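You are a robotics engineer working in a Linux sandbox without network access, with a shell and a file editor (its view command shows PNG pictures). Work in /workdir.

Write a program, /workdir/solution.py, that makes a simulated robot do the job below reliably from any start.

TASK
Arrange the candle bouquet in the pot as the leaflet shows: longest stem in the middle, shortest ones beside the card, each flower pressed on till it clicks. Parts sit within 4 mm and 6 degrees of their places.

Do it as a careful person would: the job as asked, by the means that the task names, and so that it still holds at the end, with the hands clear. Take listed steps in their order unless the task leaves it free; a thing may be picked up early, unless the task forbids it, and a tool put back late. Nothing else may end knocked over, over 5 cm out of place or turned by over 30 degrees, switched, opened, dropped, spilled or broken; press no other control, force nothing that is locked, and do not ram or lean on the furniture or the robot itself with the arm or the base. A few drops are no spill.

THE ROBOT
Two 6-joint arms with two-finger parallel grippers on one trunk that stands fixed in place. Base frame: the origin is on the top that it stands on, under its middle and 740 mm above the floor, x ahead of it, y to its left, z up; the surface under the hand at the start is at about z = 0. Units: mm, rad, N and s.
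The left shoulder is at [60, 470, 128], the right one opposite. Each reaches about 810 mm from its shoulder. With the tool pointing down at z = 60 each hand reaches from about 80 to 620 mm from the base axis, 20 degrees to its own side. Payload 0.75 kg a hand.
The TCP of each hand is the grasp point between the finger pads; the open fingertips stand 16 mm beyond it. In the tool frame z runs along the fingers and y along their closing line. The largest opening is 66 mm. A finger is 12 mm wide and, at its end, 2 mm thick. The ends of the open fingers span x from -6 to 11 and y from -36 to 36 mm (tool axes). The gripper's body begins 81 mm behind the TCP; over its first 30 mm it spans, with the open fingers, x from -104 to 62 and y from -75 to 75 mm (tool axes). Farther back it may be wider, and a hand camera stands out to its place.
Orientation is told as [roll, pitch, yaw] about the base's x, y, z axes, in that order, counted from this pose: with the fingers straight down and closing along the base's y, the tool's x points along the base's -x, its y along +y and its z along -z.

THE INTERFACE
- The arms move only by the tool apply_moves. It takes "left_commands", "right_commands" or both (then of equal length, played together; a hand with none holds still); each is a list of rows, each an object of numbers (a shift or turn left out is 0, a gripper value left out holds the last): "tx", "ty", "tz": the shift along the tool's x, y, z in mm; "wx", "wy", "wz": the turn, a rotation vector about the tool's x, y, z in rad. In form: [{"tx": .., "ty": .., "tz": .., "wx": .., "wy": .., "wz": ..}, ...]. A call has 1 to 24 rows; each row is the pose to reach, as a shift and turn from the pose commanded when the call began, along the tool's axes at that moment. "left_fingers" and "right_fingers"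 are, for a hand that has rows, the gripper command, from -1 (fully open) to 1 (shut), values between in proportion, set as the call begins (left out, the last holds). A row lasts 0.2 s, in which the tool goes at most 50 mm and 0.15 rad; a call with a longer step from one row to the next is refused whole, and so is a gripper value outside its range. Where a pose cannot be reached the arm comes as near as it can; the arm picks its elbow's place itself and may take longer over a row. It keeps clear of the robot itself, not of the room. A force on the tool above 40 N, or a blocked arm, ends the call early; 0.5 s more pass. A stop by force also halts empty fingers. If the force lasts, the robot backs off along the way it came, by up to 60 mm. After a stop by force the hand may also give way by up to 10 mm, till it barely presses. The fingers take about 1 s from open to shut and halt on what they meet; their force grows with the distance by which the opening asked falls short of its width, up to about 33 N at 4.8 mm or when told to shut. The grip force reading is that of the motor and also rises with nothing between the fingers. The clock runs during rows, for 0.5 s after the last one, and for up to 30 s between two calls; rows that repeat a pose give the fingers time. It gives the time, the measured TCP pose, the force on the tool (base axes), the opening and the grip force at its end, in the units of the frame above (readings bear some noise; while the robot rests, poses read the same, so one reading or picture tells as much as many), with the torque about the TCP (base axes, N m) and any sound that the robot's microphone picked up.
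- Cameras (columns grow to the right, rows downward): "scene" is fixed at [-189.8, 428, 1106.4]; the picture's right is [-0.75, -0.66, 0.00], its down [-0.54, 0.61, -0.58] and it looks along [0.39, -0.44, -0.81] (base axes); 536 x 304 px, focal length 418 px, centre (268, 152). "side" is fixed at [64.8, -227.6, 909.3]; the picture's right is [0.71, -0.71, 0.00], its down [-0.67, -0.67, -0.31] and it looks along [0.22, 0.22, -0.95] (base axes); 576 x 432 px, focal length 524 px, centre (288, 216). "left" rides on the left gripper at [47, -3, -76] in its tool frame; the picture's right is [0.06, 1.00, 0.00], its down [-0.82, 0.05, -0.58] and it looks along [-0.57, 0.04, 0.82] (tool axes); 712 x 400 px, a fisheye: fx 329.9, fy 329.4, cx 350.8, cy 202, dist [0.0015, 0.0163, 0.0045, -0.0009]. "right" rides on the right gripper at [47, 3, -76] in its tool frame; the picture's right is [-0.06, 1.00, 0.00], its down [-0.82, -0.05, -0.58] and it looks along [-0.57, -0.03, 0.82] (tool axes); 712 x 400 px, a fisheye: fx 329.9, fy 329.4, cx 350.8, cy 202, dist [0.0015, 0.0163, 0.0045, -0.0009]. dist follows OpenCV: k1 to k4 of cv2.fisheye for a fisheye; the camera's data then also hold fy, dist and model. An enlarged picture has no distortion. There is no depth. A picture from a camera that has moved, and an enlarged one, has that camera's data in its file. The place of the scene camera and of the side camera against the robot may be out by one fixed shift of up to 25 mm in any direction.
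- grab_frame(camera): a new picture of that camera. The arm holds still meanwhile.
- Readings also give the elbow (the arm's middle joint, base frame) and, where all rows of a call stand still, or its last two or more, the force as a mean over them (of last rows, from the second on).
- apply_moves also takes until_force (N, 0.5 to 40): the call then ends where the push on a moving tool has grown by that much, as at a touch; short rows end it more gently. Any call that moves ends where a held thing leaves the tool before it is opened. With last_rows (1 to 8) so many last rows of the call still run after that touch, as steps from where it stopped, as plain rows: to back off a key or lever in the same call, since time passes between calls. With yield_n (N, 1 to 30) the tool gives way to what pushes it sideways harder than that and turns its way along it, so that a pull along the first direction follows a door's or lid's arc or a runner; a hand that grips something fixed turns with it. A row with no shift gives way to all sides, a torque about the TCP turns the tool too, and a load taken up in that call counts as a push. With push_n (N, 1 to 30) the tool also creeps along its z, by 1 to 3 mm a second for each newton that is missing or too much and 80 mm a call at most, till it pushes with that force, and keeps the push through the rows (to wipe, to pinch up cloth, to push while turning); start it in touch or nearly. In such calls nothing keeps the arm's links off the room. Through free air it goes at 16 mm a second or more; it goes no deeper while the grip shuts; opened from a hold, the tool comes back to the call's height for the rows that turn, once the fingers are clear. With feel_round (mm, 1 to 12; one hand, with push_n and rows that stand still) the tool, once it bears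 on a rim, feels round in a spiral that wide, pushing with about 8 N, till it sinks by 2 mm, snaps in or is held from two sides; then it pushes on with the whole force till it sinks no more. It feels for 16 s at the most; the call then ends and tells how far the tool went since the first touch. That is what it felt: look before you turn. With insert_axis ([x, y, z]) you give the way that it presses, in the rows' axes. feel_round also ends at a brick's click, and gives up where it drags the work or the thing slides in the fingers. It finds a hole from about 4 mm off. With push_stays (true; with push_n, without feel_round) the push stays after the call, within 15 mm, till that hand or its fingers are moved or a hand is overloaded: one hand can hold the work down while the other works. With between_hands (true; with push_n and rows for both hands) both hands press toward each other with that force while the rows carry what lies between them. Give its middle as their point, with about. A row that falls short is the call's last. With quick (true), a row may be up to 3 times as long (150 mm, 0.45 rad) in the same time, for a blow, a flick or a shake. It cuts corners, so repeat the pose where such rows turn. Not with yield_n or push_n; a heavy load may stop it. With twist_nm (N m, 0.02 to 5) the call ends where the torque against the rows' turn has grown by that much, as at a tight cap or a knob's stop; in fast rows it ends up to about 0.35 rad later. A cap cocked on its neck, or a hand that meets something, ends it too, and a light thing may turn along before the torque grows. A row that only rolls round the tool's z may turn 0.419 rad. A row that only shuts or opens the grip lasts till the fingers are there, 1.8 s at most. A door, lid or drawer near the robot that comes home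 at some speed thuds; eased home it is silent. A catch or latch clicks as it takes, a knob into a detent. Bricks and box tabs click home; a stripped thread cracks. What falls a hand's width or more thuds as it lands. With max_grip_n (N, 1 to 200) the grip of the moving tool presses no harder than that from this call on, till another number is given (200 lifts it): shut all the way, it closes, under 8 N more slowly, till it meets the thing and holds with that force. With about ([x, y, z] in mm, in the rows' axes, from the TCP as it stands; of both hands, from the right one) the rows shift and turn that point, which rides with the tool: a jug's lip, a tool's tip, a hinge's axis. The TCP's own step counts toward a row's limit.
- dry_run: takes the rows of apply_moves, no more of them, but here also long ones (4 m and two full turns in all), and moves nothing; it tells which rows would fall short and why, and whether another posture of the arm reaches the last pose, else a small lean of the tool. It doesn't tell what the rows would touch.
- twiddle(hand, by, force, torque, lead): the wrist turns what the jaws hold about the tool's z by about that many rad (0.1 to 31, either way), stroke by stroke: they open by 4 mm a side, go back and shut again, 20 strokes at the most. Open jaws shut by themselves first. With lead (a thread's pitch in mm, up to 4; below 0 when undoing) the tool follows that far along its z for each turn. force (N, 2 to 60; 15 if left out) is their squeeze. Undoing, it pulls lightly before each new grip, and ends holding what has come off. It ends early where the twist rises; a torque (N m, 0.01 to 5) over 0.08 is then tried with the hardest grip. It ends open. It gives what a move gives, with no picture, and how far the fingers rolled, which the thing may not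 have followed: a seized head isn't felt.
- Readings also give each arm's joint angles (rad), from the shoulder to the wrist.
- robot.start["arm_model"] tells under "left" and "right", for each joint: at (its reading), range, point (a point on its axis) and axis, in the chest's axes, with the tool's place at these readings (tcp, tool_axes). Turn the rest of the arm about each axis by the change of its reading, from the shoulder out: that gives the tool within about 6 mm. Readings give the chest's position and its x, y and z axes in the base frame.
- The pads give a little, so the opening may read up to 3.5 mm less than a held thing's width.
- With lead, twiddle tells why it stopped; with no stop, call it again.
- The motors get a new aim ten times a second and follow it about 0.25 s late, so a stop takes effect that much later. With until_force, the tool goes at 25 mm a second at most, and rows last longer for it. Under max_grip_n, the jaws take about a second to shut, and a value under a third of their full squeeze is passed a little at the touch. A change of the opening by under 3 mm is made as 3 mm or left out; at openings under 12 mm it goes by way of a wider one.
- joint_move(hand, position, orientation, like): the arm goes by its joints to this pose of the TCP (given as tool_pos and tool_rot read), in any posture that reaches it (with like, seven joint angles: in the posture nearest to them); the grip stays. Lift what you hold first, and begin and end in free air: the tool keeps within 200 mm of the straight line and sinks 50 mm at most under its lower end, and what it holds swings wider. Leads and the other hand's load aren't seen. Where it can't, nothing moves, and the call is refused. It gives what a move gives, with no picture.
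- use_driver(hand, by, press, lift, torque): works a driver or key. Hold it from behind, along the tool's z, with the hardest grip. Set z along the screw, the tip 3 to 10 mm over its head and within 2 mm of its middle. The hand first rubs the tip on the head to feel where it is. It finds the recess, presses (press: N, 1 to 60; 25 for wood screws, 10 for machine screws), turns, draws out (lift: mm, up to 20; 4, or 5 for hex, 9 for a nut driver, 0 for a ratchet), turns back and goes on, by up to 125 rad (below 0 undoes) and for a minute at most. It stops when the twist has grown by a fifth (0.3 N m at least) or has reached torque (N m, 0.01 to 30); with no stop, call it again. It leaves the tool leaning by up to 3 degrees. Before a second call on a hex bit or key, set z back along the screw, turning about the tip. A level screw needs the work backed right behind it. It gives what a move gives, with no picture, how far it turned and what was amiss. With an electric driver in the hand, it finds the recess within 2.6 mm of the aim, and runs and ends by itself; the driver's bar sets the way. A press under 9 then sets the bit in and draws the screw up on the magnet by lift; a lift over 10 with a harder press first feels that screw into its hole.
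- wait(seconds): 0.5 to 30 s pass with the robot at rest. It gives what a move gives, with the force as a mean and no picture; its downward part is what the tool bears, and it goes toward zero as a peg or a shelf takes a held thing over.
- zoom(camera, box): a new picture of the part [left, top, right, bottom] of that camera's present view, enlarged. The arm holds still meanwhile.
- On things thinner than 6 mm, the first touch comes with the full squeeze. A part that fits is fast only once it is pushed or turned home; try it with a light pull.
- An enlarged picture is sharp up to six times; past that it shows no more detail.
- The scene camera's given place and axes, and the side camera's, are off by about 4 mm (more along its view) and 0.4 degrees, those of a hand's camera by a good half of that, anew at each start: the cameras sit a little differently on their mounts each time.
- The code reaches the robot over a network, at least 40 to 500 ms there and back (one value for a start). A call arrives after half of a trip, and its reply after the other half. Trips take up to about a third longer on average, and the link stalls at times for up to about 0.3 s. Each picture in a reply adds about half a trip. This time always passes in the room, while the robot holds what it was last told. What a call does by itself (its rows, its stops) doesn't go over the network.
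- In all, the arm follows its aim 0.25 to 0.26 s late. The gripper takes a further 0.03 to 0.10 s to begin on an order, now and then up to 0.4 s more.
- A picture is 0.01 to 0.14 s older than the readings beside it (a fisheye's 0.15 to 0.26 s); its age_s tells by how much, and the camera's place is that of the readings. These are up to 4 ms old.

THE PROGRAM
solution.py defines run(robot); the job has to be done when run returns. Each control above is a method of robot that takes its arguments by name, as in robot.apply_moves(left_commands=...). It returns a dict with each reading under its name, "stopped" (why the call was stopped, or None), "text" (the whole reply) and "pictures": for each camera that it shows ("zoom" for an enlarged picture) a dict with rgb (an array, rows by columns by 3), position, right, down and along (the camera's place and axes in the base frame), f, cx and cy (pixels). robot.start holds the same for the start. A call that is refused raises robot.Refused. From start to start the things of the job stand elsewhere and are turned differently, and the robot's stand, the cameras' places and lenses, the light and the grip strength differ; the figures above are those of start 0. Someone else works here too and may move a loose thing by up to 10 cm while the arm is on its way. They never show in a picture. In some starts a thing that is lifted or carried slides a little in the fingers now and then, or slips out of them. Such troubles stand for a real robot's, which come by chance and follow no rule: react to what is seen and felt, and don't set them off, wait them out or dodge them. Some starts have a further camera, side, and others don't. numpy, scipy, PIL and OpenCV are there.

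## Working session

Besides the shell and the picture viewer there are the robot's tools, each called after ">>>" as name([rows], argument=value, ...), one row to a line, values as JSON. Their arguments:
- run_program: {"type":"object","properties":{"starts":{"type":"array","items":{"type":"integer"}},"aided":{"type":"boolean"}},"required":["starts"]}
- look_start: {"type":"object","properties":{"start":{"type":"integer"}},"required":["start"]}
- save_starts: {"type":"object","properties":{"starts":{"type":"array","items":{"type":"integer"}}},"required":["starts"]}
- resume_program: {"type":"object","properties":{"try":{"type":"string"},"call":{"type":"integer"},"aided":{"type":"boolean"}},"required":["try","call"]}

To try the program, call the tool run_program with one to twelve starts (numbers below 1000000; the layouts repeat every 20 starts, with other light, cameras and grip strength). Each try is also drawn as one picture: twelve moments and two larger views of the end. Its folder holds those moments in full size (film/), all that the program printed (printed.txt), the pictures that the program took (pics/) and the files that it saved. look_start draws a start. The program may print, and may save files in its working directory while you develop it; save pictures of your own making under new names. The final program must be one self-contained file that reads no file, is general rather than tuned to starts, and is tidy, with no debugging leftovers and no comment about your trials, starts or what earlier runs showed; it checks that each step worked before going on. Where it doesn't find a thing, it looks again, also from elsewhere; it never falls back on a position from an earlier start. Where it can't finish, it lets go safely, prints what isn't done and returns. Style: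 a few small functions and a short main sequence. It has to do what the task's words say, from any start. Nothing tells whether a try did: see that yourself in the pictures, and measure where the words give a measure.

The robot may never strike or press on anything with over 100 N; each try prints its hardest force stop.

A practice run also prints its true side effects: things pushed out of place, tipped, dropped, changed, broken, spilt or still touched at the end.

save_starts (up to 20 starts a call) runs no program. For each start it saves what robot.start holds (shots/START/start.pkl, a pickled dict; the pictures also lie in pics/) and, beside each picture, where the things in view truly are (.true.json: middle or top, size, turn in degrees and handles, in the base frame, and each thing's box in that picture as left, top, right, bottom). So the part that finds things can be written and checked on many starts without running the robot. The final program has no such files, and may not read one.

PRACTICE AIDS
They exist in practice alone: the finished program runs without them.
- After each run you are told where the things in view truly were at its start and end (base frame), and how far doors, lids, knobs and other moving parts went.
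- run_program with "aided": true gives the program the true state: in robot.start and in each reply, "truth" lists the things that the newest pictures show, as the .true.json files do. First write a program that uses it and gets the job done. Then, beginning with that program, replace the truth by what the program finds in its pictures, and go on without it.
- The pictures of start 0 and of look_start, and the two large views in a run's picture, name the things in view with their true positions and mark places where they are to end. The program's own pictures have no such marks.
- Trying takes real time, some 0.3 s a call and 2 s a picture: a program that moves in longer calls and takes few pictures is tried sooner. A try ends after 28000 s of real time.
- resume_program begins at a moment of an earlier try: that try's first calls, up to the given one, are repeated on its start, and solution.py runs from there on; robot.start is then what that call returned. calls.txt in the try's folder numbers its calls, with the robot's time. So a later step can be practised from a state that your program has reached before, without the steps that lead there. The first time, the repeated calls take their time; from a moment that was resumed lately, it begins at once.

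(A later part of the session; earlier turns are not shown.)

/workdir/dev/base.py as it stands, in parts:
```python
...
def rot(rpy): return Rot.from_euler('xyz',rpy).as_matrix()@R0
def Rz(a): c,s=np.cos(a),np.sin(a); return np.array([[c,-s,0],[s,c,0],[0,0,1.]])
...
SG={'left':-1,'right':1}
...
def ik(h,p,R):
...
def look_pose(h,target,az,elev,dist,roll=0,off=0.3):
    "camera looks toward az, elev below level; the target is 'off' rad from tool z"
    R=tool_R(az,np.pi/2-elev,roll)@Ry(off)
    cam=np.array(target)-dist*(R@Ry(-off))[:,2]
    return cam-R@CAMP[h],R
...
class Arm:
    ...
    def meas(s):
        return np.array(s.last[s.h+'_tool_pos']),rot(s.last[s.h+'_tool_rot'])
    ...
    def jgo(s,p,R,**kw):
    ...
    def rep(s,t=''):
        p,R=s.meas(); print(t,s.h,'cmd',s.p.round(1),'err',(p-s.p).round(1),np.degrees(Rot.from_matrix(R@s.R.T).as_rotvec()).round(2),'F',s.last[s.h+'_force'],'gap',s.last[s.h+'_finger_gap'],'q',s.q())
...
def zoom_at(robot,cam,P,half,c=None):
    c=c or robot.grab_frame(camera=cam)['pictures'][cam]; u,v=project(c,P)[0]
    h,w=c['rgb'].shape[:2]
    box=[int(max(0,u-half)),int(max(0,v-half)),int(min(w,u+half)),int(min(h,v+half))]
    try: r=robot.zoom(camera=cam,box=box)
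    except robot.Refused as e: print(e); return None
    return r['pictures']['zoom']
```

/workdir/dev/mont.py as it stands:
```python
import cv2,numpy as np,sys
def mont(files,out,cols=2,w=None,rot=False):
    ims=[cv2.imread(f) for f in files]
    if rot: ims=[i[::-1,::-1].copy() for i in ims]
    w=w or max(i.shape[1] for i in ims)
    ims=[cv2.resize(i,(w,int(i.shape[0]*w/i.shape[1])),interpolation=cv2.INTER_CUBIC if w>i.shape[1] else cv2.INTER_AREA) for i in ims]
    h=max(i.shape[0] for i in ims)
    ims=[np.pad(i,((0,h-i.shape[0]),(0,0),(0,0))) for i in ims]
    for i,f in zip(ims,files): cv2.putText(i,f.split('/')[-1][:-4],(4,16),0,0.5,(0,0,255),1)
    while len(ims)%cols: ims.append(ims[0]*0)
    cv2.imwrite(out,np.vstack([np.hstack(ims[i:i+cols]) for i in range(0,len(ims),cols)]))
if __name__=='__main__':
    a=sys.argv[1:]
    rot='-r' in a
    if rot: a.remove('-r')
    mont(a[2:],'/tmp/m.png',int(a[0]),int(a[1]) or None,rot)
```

View /tmp/m1.png

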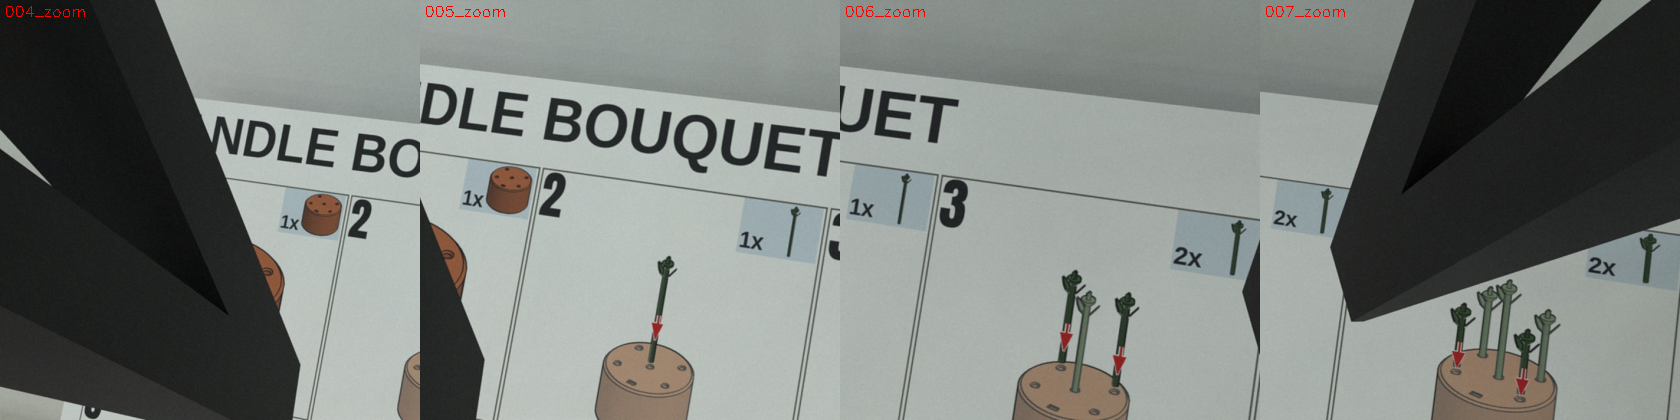

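View /tmp/m2.png

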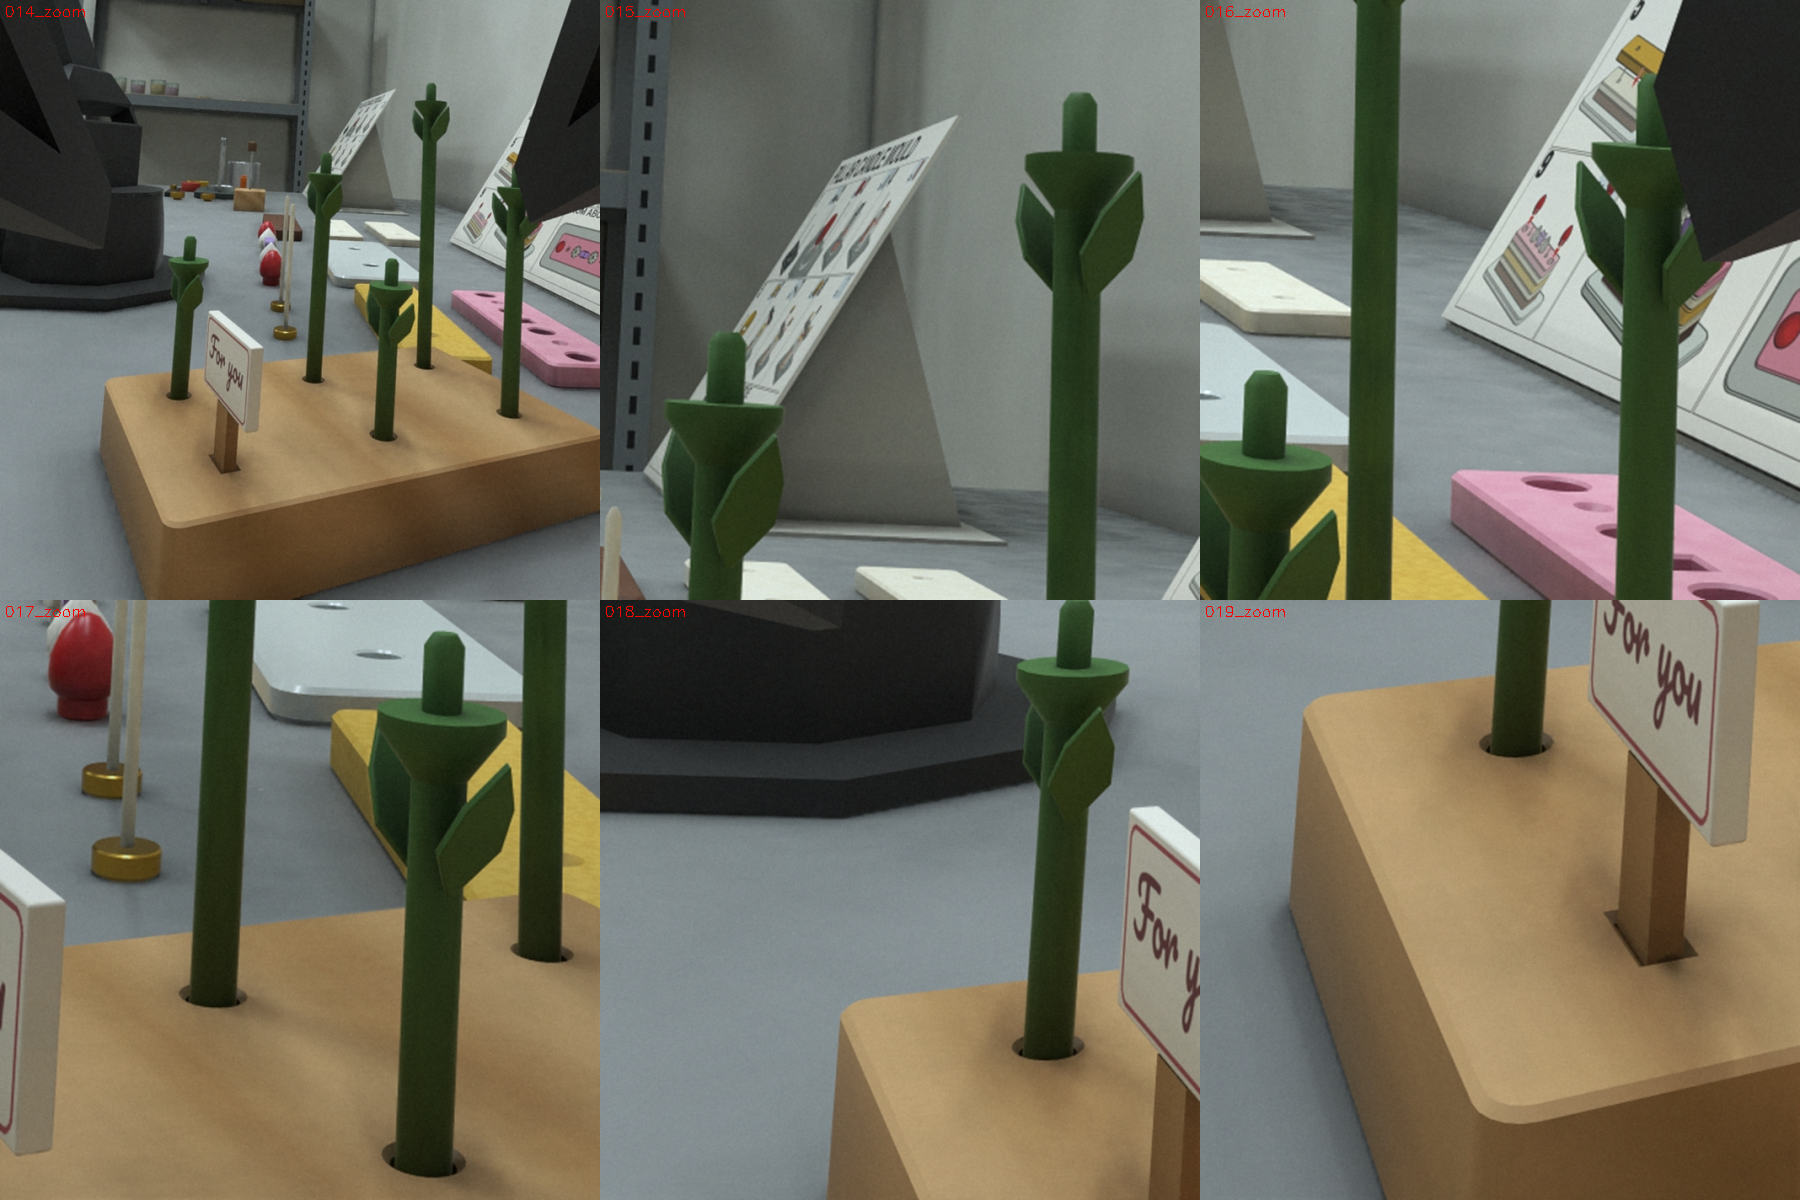

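View /tmp/m3.png

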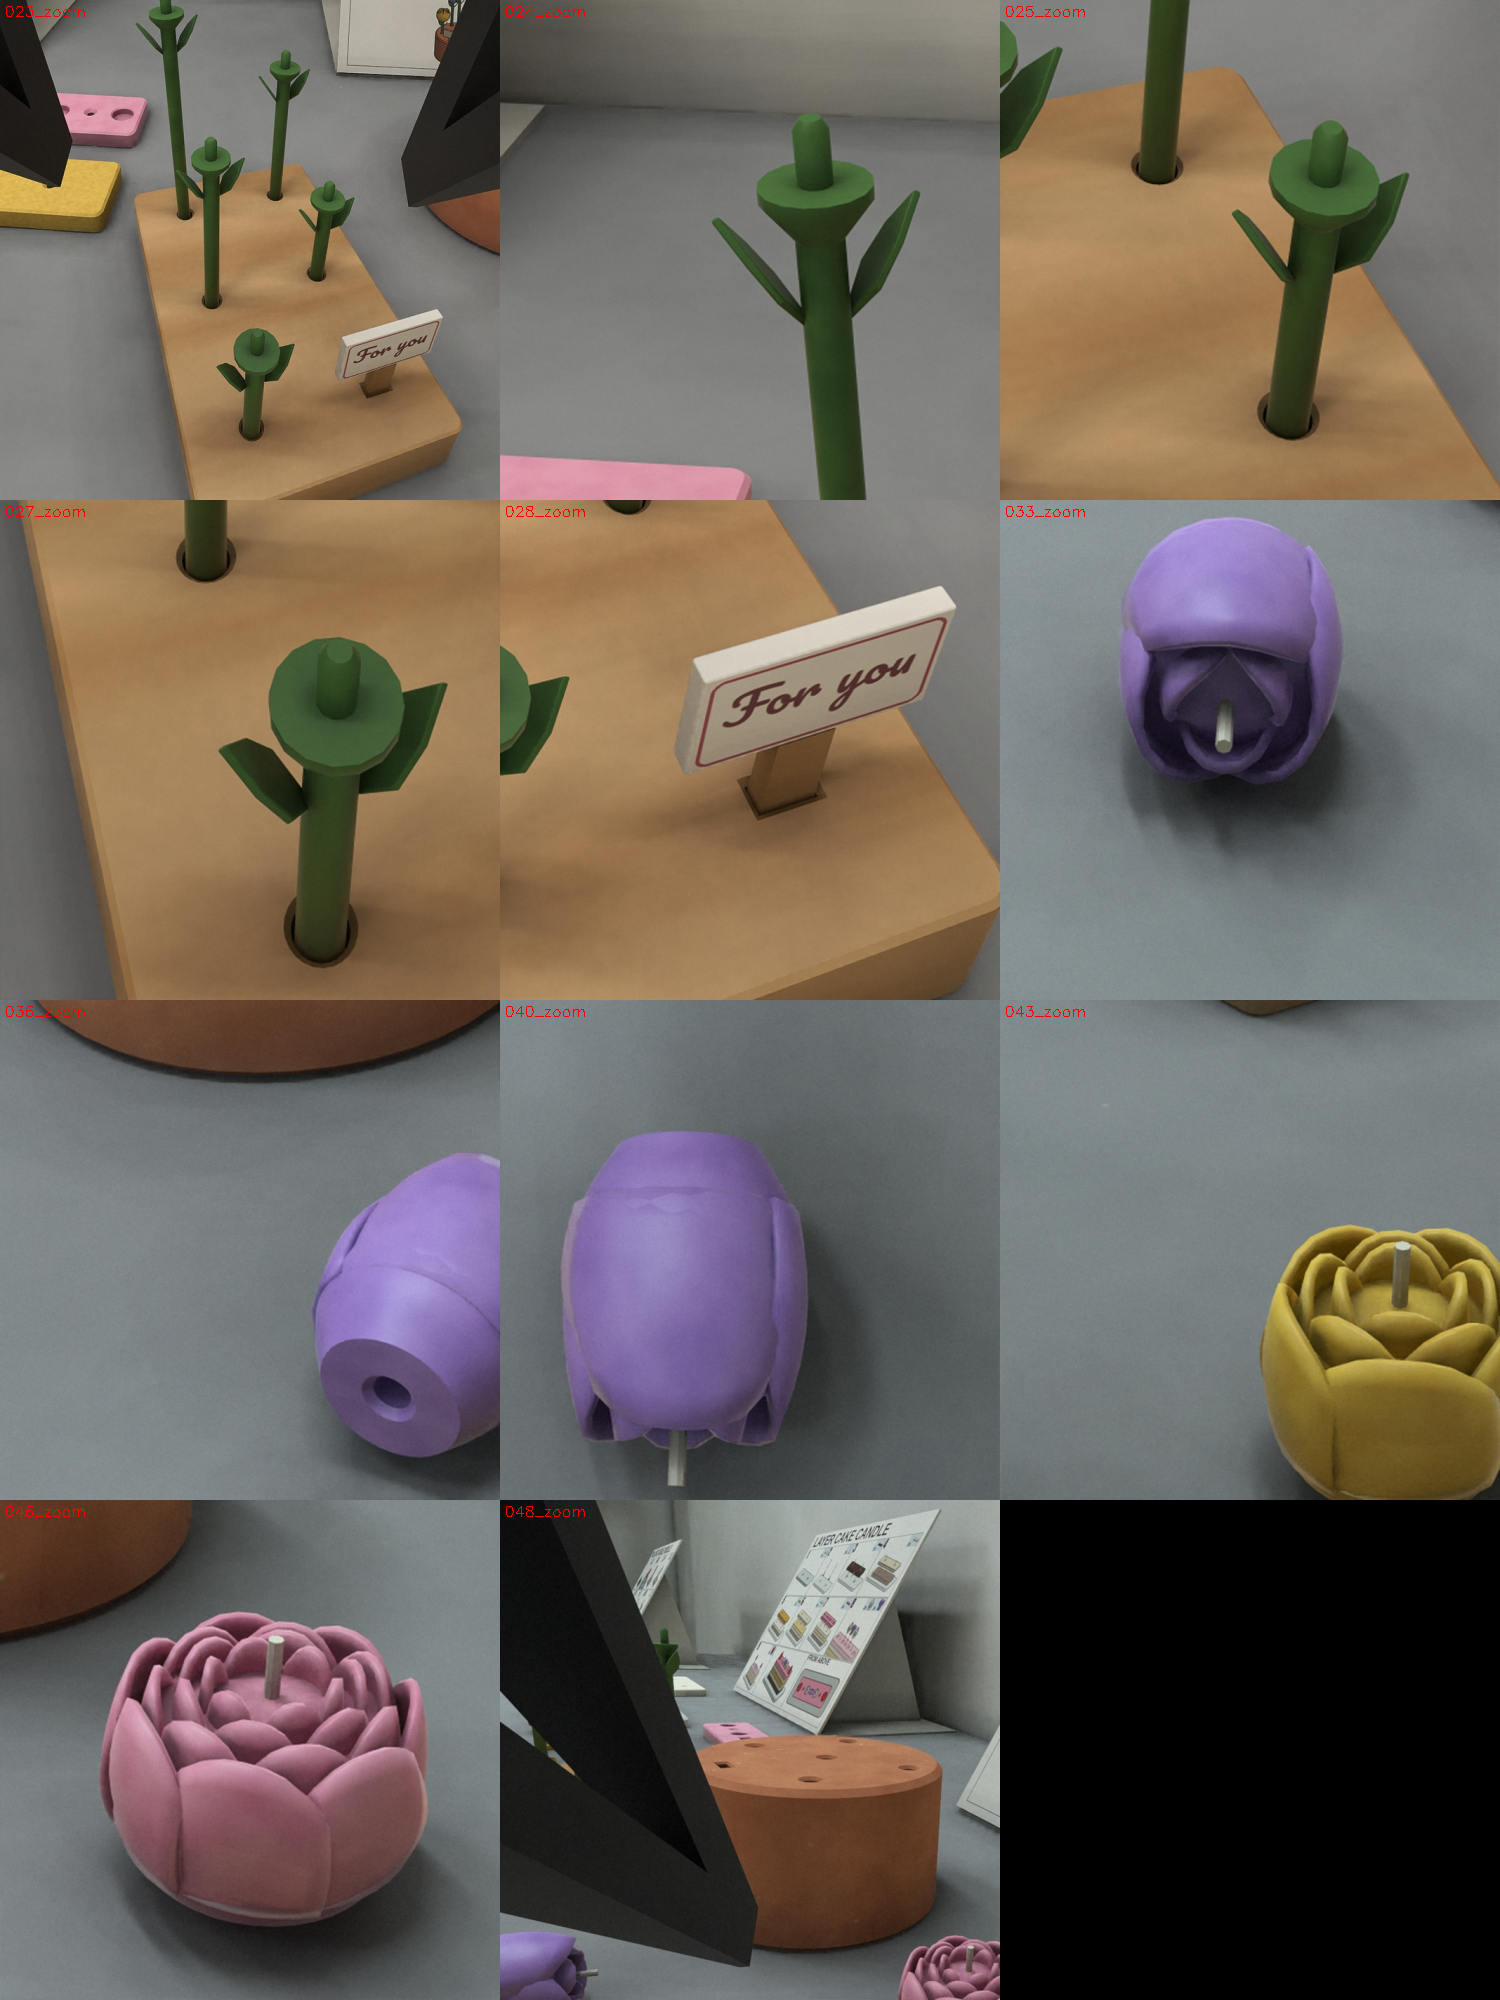

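```bash
cd /workdir; cat >> dev/base.py <<'E'
def cam_of(a,c0):
    "camera data for the present readings, from the start picture c0"
    p0,Q0=np.array(a.r.start[a.h+'_tool_pos']),rot(a.r.start[a.h+'_tool_rot']); p,Q=a.meas(); T=Q@Q0.T
    c=dict(c0); c['position']=p+T@(c0['position']-p0)
    for k in('right','down','along'): c[k]=T@c0[k]
    return c
E
cat dev/base.py > solution.py; cat >> solution.py <<'E'
def run(robot):
    A={h:Arm(robot,h) for h in SG}
    pot=[t for t in robot.start['truth'] if 'pot' in t['name']][0]; P=np.array(pot['centre'][:2]+[75.])
    log=[]; rng=np.random.default_rng(1)
    for h in SG: A[h].jgo([230,-330*SG[h],320],rot([0,0,0]))
    for h in SG:
        a=A[h]; az0=np.arctan2(P[1]+470*SG[h],P[0]-60); n=0
        while n<26:
            az=az0+rng.uniform(-1.0,1.0); el=rng.uniform(0.6,1.55); roll=rng.choice([0,0,0,rng.uniform(-2,2)]); 
            p,Q=look_pose(h,P,az,el,rng.uniform(220,300),roll,0.3)
            q=ik(h,p,Q)
            if q is None or p[2]<195 or q[4]<0.3 or abs(q[3])>1.5 or p[0]>450: continue
            n+=1; a.jgo(p,Q); a.rep()
            z=zoom_at(robot,h,P,115,cam_of(a,robot.start['pictures'][h]))
            log.append(dict(h=h,z=z,q=a.q(),meas=a.meas(),cmd=(a.p,a.R),F=a.last[h+'_force'],T=a.last[h+'_ft_torque']))
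        a.jgo([230,-330*SG[h],320],rot([0,0,0]))
    pickle.dump(dict(log=log,start=robot.start,pot=pot),open('log.pkl','wb'))
E
```

```text
(no output)
```

>>> run_program(starts=[3,5], aided=true)

```text
start 3: the program ran to its end; ended at 132 s after 108 calls; force stops 0; side effects: none; picture: runs/005_start3/film.png
truly, at the start (base frame, mm): terracotta pot middle [355.0, -20.0, 38.0], turned -87.0 degrees; long flower stem middle [288.0, 196.0, 86.0], turned -69.0 degrees; medium flower stem middle [309.0, 142.0, 67.0], turned -69.0 degrees; medium flower stem middle [233.0, 172.0, 67.0], turned -69.0 degrees; short flower stem middle [253.0, 120.0, 48.0], turned -69.0 degrees; short flower stem middle [177.0, 150.0, 48.0], turned -69.0 degrees; greeting pick middle [197.0, 98.0, 38.0], turned -69.0 degrees; pink peony candle middle [359.0, -159.0, 20.0], turned -134.0 degrees; purple tulip candle middle [227.0, -81.0, 17.0], turned 168.0 degrees; purple tulip candle middle [261.0, -229.0, 17.0], turned 69.0 degrees; yellow rose candle middle [157.0, -96.0, 19.0], turned -111.0 degrees; yellow rose candle middle [71.0, -99.0, 19.0], turned -24.0 degrees; stem block middle [243.0, 146.0, 14.0], turned -69.0 degrees; leaflet middle [602.0, -126.0, 133.0], turned -90.0 degrees; brass-footed wick middle [230.0, 325.0, 45.0], turned -90.0 degrees; yellow wax layer middle [320.0, 340.0, 8.0], turned -90.0 degrees
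truly, at the end (base frame, mm): terracotta pot middle [355.0, -20.0, 38.0], turned -87.0 degrees; long flower stem middle [288.0, 196.0, 86.0], turned -69.0 degrees; medium flower stem middle [309.0, 142.0, 67.0], turned -69.0 degrees; medium flower stem middle [233.0, 172.0, 67.0], turned -69.0 degrees; short flower stem middle [253.0, 120.0, 48.0], turned -69.0 degrees; short flower stem middle [177.0, 150.0, 48.0], turned -69.0 degrees; greeting pick middle [197.0, 98.0, 38.0], turned -69.0 degrees; pink peony candle middle [359.0, -159.0, 20.0], turned -134.0 degrees; purple tulip candle middle [227.0, -81.0, 17.0], turned 168.0 degrees; purple tulip candle middle [261.0, -229.0, 17.0], turned 69.0 degrees; yellow rose candle middle [157.0, -96.0, 19.0], turned -111.0 degrees; yellow rose candle middle [71.0, -99.0, 19.0], turned -24.0 degrees; brass-footed wick middle [230.0, 325.0, 45.0], turned -90.0 degrees; brass-footed wick middle [230.0, 395.0, 45.0], turned -90.0 degrees; yellow wax layer middle [320.0, 340.0, 8.0], turned -90.0 degrees; wax strawberry middle [225.0, 485.0, 16.0], turned -90.0 degrees
4.1 -60.  217.1] err [-0.2  2.4 -8.4] [-0.91  0.03  0.18] F [1.6, 3.1, -2.1] gap 66.0 q [ 1.253  0.152  1.504 -0.356  1.227  0.939]
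 right cmd [ 313.7 -102.3  202.6] err [ 2.2  0.9 -4.7] [-0.52  0.16  0.07] F [4.9, 7.5, 2.3] gap 66.0 q [ 0.939  0.019  1.721  0.072  0.949 -0.166]
 right cmd [372.4 -77.4 238.1] err [-0.3 -0.5  1.1] [ 0.13 -0.37 -0.01] F [-8.4, -9.5, -6.8] gap 66.0 q [ 0.84   0.457  0.895  0.147  1.681 -0.953]
 right cmd [335.2 -42.3 210.1] err [-0.  -1.1  5. ] [ 0.48 -0.35  0.35] F [-0.1, -1.6, 1.4] gap 66.0 q [ 1.005  0.494  0.909 -0.019  1.653  0.255]
 right cmd [ 371.  -170.9  218.3] err [ 1.2  0.7 -3.7] [-0.48  0.48  0.04] F [7.2, 4.1, 1.4] gap 66.0 q [ 0.52   0.056  1.669  0.597  1.204 -1.293]
 right cmd [ 326.  -123.8  206.7] err [ 1.3  0.8 -3.7] [-0.27  0.57  0.3 ] F [5.3, 5.4, 1.7] gap 66.0 q [ 0.833 -0.037  1.787  0.229  0.911 -0.792]
 right cmd [ 346.1 -101.3  216.4] err [-0.8 -2.3  0.5] [ 0.08 -0.4   0.29] F [-5.1, -6.0, -4.4] gap 66.0 q [0.764 0.185 1.429 0.358 1.297 0.087]
 right cmd [ 313.2 -104.   265.1] err [ 1.7  1.6 -8.5] [-0.55  0.74 -0.31] F [0.7, 1.4, -4.9] gap 66.0 q [ 0.948  0.138  1.323  0.037  1.435 -0.126]
 right cmd [ 392.8 -112.5  207.4] err [-2.1 -1.5  4.2] [ 0.25 -0.24  0.01] F [-3.0, -2.5, 0.4] gap 66.0 q [ 0.639  0.309  1.288  0.466  1.398 -1.442]
 right cmd [ 320.9 -121.4  227.2] err [ 2.5 -0.  -3.1] [-0.27  0.27 -0.  ] F [6.1, 6.9, 2.8] gap 66.0 q [ 0.855  0.     1.644  0.169  1.101 -0.41 ]
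 right cmd [ 362.1 -105.7  267.1] err [-1.2 -0.7 -0. ] [ 0.21 -0.1  -0.04] F [-7.0, -7.8, -5.6] gap 66.0 q [ 0.812  0.302  1.049  0.162  1.627 -0.784]
 right cmd [281.5 -56.5 216. ] err [ 0.7  0.4 -6.1] [-0.7   0.37 -0.07] F [3.2, 9.1, 2.1] gap 66.0 q [ 1.183  0.202  1.412 -0.258  1.281  0.799]
 right cmd [232.  -44.7 236.2] err [-3.1 -0.   0.4] [ 0.24 -0.17  0.05] F [-0.8, -4.9, -2.1] gap 66.0 q [ 1.379  0.195  1.363 -0.445  1.415  1.237]
 right cmd [323.7 -25.8 240.3] err [-0.7 -0.7  4.3] [-0.05 -0.78 -0.55] F [-6.9, -11.2, -6.5] gap 66.0 q [ 1.047  0.702  0.438 -0.033  1.983  0.953]
 right cmd [ 344.  -105.2  217.4] err [ 0.3  1.2 -5.1] [-0.61  0.48  0.14] F [6.5, 7.1, 3.2] gap 66.0 q [ 0.824  0.15   1.478  0.218  1.216 -0.63 ]
 right cmd [ 305.  -114.7  205.3] err [-0.1  1.9 -1.7] [-0.44  0.36  0.28] F [5.7, 6.1, 2.1] gap 66.0 q [ 0.942 -0.063  1.812  0.079  0.885 -0.155]
 right cmd [333.7 -68.7 246.4] err [-1.8 -1.4  0.9] [ 0.11 -0.18  0.01] F [-4.9, -9.1, -5.7] gap 66.0 q [ 0.967  0.37   1.004  0.016  1.641 -0.134]

start 5: the program ran to its end; ended at 133 s after 108 calls; force stops 0; side effects: none; picture: runs/005_start5/film.png
truly, at the start (base frame, mm): terracotta pot middle [385.0, 36.0, 38.0], turned -87.0 degrees; long flower stem middle [395.0, 209.0, 86.0], turned -105.0 degrees; medium flower stem middle [380.0, 152.0, 67.0], turned -105.0 degrees; medium flower stem middle [336.0, 222.0, 67.0], turned -105.0 degrees; short flower stem middle [322.0, 167.0, 48.0], turned -105.0 degrees; short flower stem middle [278.0, 237.0, 48.0], turned -105.0 degrees; greeting pick middle [264.0, 182.0, 38.0], turned -105.0 degrees; pink peony candle middle [475.0, -108.0, 20.0], turned 104.0 degrees; purple tulip candle middle [383.0,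 -79.0, 17.0], turned 169.0 degrees; purple tulip candle middle [295.0, -217.0, 17.0], turned 3.0 degrees; yellow rose candle middle [391.0, -152.0, 19.0], turned -112.0 degrees; yellow rose candle middle [160.0, -56.0, 19.0], turned -43.0 degrees; stem block middle [329.0, 195.0, 14.0], turned -105.0 degrees; brass-footed wick middle [280.0, 375.0, 45.0], turned -90.0 degrees; leaflet middle [644.0, 20.0, 133.0], turned -90.0 degrees; yellow wax layer middle [370.0, 390.0, 8.0], turned -90.0 degrees
truly, at the end (base frame, mm): terracotta pot middle [385.0, 36.0, 38.0], turned -87.0 degrees; long flower stem middle [395.0, 209.0, 86.0], turned -105.0 degrees; medium flower stem middle [380.0, 152.0, 67.0], turned -105.0 degrees; medium flower stem middle [336.0, 222.0, 67.0], turned -105.0 degrees; short flower stem middle [322.0, 167.0, 48.0], turned -105.0 degrees; short flower stem middle [278.0, 237.0, 48.0], turned -105.0 degrees; greeting pick middle [264.0, 182.0, 38.0], turned -105.0 degrees; pink peony candle middle [475.0, -108.0, 20.0], turned 104.0 degrees; purple tulip candle middle [383.0, -79.0, 17.0], turned 169.0 degrees; purple tulip candle middle [295.0, -217.0, 17.0], turned 3.0 degrees; yellow rose candle middle [391.0, -152.0, 19.0], turned -112.0 degrees; yellow rose candle middle [160.0, -56.0, 19.0], turned -43.0 degrees; brass-footed wick middle [280.0, 375.0, 45.0], turned -90.0 degrees; brass-footed wick middle [280.0, 445.0, 45.0], turned -90.0 degrees; stem block middle [329.0, 195.0, 14.0], turned -105.0 degrees; yellow wax layer middle [370.0, 390.0, 8.0], turned -90.0 degrees
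 1.087]
 right cmd [321.5  -5.1 199.2] err [ 1.   0.7 -7.9] [-1.12 -0.08 -0.32] F [5.2, 11.5, 2.1] gap 66.0 q [ 1.145  0.401  1.185 -0.25   1.248  0.654]
 right cmd [294.5  -4.8 217.1] err [ -2.4   1.2 -12.7] [-1.5   0.33  0.15] F [0.8, 2.3, -4.3] gap 66.0 q [ 1.232  0.374  1.194 -0.335  1.311  0.873]
 right cmd [344.4 -46.7 202.6] err [ 0.8  0.6 -6.8] [-0.87  0.35 -0.46] F [6.0, 9.5, 2.0] gap 66.0 q [ 0.96   0.227  1.449  0.058  1.018 -0.136]
 right cmd [ 402.4 -114.7  218.3] err [-0.9 -2.3 -3. ] [-0.23  0.17 -0.21] F [-3.9, -3.2, -3.6] gap 66.0 q [ 0.593  0.23   1.435  0.574  1.21  -1.201]
 right cmd [357.  -68.  206.7] err [ 0.6 -0.1 -5.7] [-0.51  0.67  0.16] F [4.8, 6.2, -0.6] gap 66.0 q [ 0.867  0.166  1.538  0.204  0.955 -0.744]
 right cmd [376.9 -45.4 216.4] err [-1.1 -1.5  2.6] [ 0.24 -0.23  0.08] F [-8.1, -7.7, -4.8] gap 66.0 q [0.803 0.417 1.079 0.346 1.396 0.161]
 right cmd [344.  -48.4 265.1] err [  0.9   0.3 -10.4] [-0.81  0.99 -0.24] F [1.0, 2.1, -3.0] gap 66.0 q [ 0.962  0.387  0.963  0.038  1.548 -0.115]
 right cmd [423.7 -56.2 207.4] err [-1.4 -2.5  3.1] [ 0.   -0.02 -0.25] F [-9.4, -8.2, -4.0] gap 66.0 q [ 0.689  0.562  0.885  0.45   1.515 -1.33 ]
 right cmd [351.9 -65.7 227.2] err [ 1.1  1.3 -6.1] [-0.44  0.66  0.29] F [7.8, 8.8, 2.3] gap 66.0 q [ 0.887  0.218  1.368  0.161  1.164 -0.38 ]
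 right cmd [392.9 -49.6 267.1] err [ 1.4  1.  -6.6] [-0.46  0.53 -0.14] F [8.1, 9.6, 3.7] gap 66.0 q [ 0.84   0.723  0.356  0.171  1.909 -0.716]
 right cmd [311.8  -1.2 216. ] err [ 0.5  1.1 -8.3] [-0.85  0.29  0.14] F [5.5, 13.1, 1.9] gap 66.0 q [ 1.168  0.442  1.059 -0.246  1.386  0.744]
 right cmd [262.3  10.2 236.2] err [-0.7 -0.2 -4.8] [-0.88 -0.27  0.14] F [-1.0, -3.6, -3.7] gap 66.0 q [ 1.335  0.438  1.018 -0.435  1.501  1.136]
 right cmd [374.8 -49.3 217.4] err [ 1.4  0.1 -8.9] [-0.65  0.64  0.13] F [8.3, 8.7, 2.1] gap 66.0 q [ 0.852  0.377  1.159  0.208  1.304 -0.592]
 right cmd [335.9 -59.1 205.3] err [-0.7  1.5 -5.1] [-0.37  0.61  0.11] F [5.4, 7.8, 0.8] gap 66.0 q [ 0.958  0.143  1.567  0.073  0.927 -0.138]
 right cmd [309.3  18.  224.5] err [-0.9 -1.6  2.7] [ 0.24 -0.35  0.28] F [-5.2, -13.5, -5.4] gap 66.0 q [ 1.194  0.599  0.721 -0.265  1.639  0.951]
 right cmd [248.4 -26.9 202.6] err [ 0.3  0.4 -5.4] [-0.61 -0.03 -0.57] F [0.7, 9.7, 0.2] gap 66.0 q [ 1.449  0.236  1.555 -0.796  1.199  0.435]
 right cmd [411.3 -81.9 230.7] err [-1.  -3.   2.3] [ 0.27 -0.1  -0.2 ] F [-9.1, -6.7, -4.5] gap 66.0 q [ 0.677  0.403  1.068  0.421  1.442 -1.093]
```

```bash
cd /workdir; ls runs/005_start3; Z=($(ls runs/005_start5/pics/*zoom.png)); python3 dev/mont.py 4 400 ${Z[@]:0:4} ${Z[@]:26:4}
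```

```text
calls.txt
film
film.png
log.pkl
pics
printed.txt
solution.py
```

View /tmp/m.png

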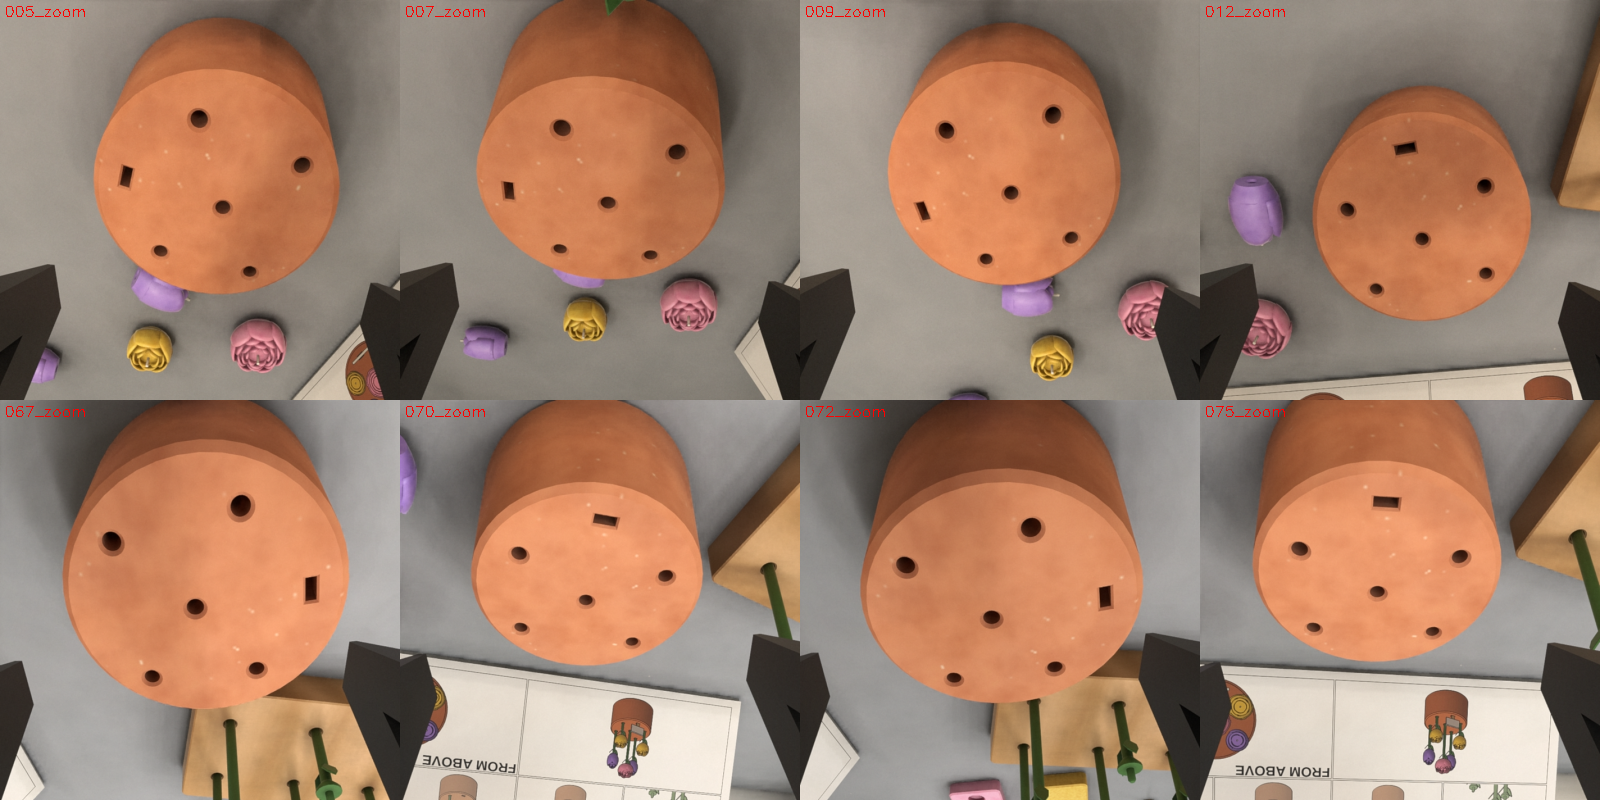

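```bash
cd /workdir; cat > dev/pot1.py <<'E'
exec(open('/workdir/dev/base.py').read())
from scipy import ndimage as ndi
def rays(c,uv):
    uv=np.atleast_2d(uv); return np.outer((uv[:,0]-c['cx'])/c['f'],c['right'])+np.outer((uv[:,1]-c['cy'])/c['f'],c['down'])+c['along']
def on_plane(c,uv,z):
    d=rays(c,uv); return c['position']+d*((z-c['position'][2])/d[:,2])[:,None]
def holes(c):
    im=cv2.GaussianBlur(c['rgb'],(0,0),1).astype(np.float32); r,g,b=im.transpose(2,0,1)
    pot=(r>1.35*g)&(g>1.1*b)&(r>60)
    bg=cv2.morphologyEx(r,cv2.MORPH_CLOSE,np.ones((55,55),np.uint8))
    dark=r<0.66*bg
    lab,n=ndi.label(dark); out=[]
    for i,s in enumerate(ndi.find_objects(lab)):
        m=lab==i+1
        if not 80<m.sum()<2500: continue
        ring=ndi.binary_dilation(m,iterations=7)&~ndi.binary_dilation(m,iterations=3)
        if pot[ring].mean()>0.9: out.append(np.argwhere(m).mean(0)[::-1])
    return np.array(out)
if __name__=='__main__':
    D=pickle.load(open('runs/005_start5/log.pkl','rb')); pot=D['pot']; print(pot)
    for l in D['log'][::5]:
        H=on_plane(l['z'],holes(l['z']),75); H=H[:,:2]; c=H[np.argmin(np.linalg.norm(H-H.mean(0),axis=1))]
        X=(H-c)@Rz(np.radians(pot['yaw']))[:2,:2]; X=X[np.argsort(np.arctan2(X[:,1],X[:,0]))]
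        print(l['h'],(c-pot['centre'][:2]).round(1),X.round(1).tolist())
E
python3 dev/pot1.py; python3 - <<'E'
import cv2
im=cv2.imread('/workdir/runs/005_start5/pics/067_zoom.png')
cv2.imwrite('/tmp/m.png',cv2.resize(im[60:420,340:660],None,fx=3,fy=3,interpolation=cv2.INTER_CUBIC))
E
```

```text
{'name': 'terracotta pot', 'centre': [385.0, 36.0, 38.0], 'size': [124.0, 124.0, 75.0], 'yaw': -87.0, 'tilt': 0, 'foot_top_z': [0.0, 75.0]}
left [7.  8.1] [[-37.8, -21.2], [-3.2, -48.5], [34.1, -25.4], [0.0, 0.0], [34.0, 25.2], [-30.6, 29.7]]
left [-3.3 18.1] [[-36.2, -20.2], [-3.7, -46.6], [31.8, -24.5], [0.0, 0.0], [32.7, 24.1], [-28.4, 28.6]]
left [0.2 8.8] [[-37.0, -20.3], [-4.0, -47.9], [32.2, -25.9], [0.0, 0.0], [33.5, 24.3], [-29.0, 30.3]]
left [8.9 7.5] [[-38.3, -21.8], [-2.3, -49.2], [35.6, -25.4], [0.0, 0.0], [34.4, 25.9], [-31.9, 29.6]]
left [11.   7.8] [[-38.0, -21.7], [-2.1, -48.8], [35.6, -25.0], [0.0, 0.0], [34.1, 25.7], [-32.0, 29.2]]
left [6.  9.9] [[-37.6, -21.5], [-2.8, -48.2], [34.3, -24.6], [0.0, 0.0], [33.7, 25.3], [-30.8, 28.7]]
right [-0.6 -2.2] [[-40.0, -24.5], [-1.6, -51.2], [38.4, -24.1], [0.0, 0.0], [35.3, 28.2], [-34.1, 28.3]]
right [ -8.5 -12.4] [[-36.3, -21.6], [-1.0, -45.5], [35.4, -22.0], [0.0, 0.0], [32.1, 24.9], [-31.2, 25.4]]
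right [-2.7 -1.5] [[-39.9, -23.5], [-2.3, -50.3], [37.8, -24.5], [0.0, 0.0], [35.4, 27.1], [-33.5, 28.4]]
right [ -9.3 -10.5] [[-37.1, -21.4], [-1.7, -46.5], [35.6, -23.3], [0.0, 0.0], [33.2, 24.9], [-31.3, 26.7]]
right [-11.3 -25.9] [[-35.2, -21.9], [-1.6, -45.0], [34.3, -21.5], [0.0, 0.0], [31.8, 25.6], [-30.0, 24.8]]
```

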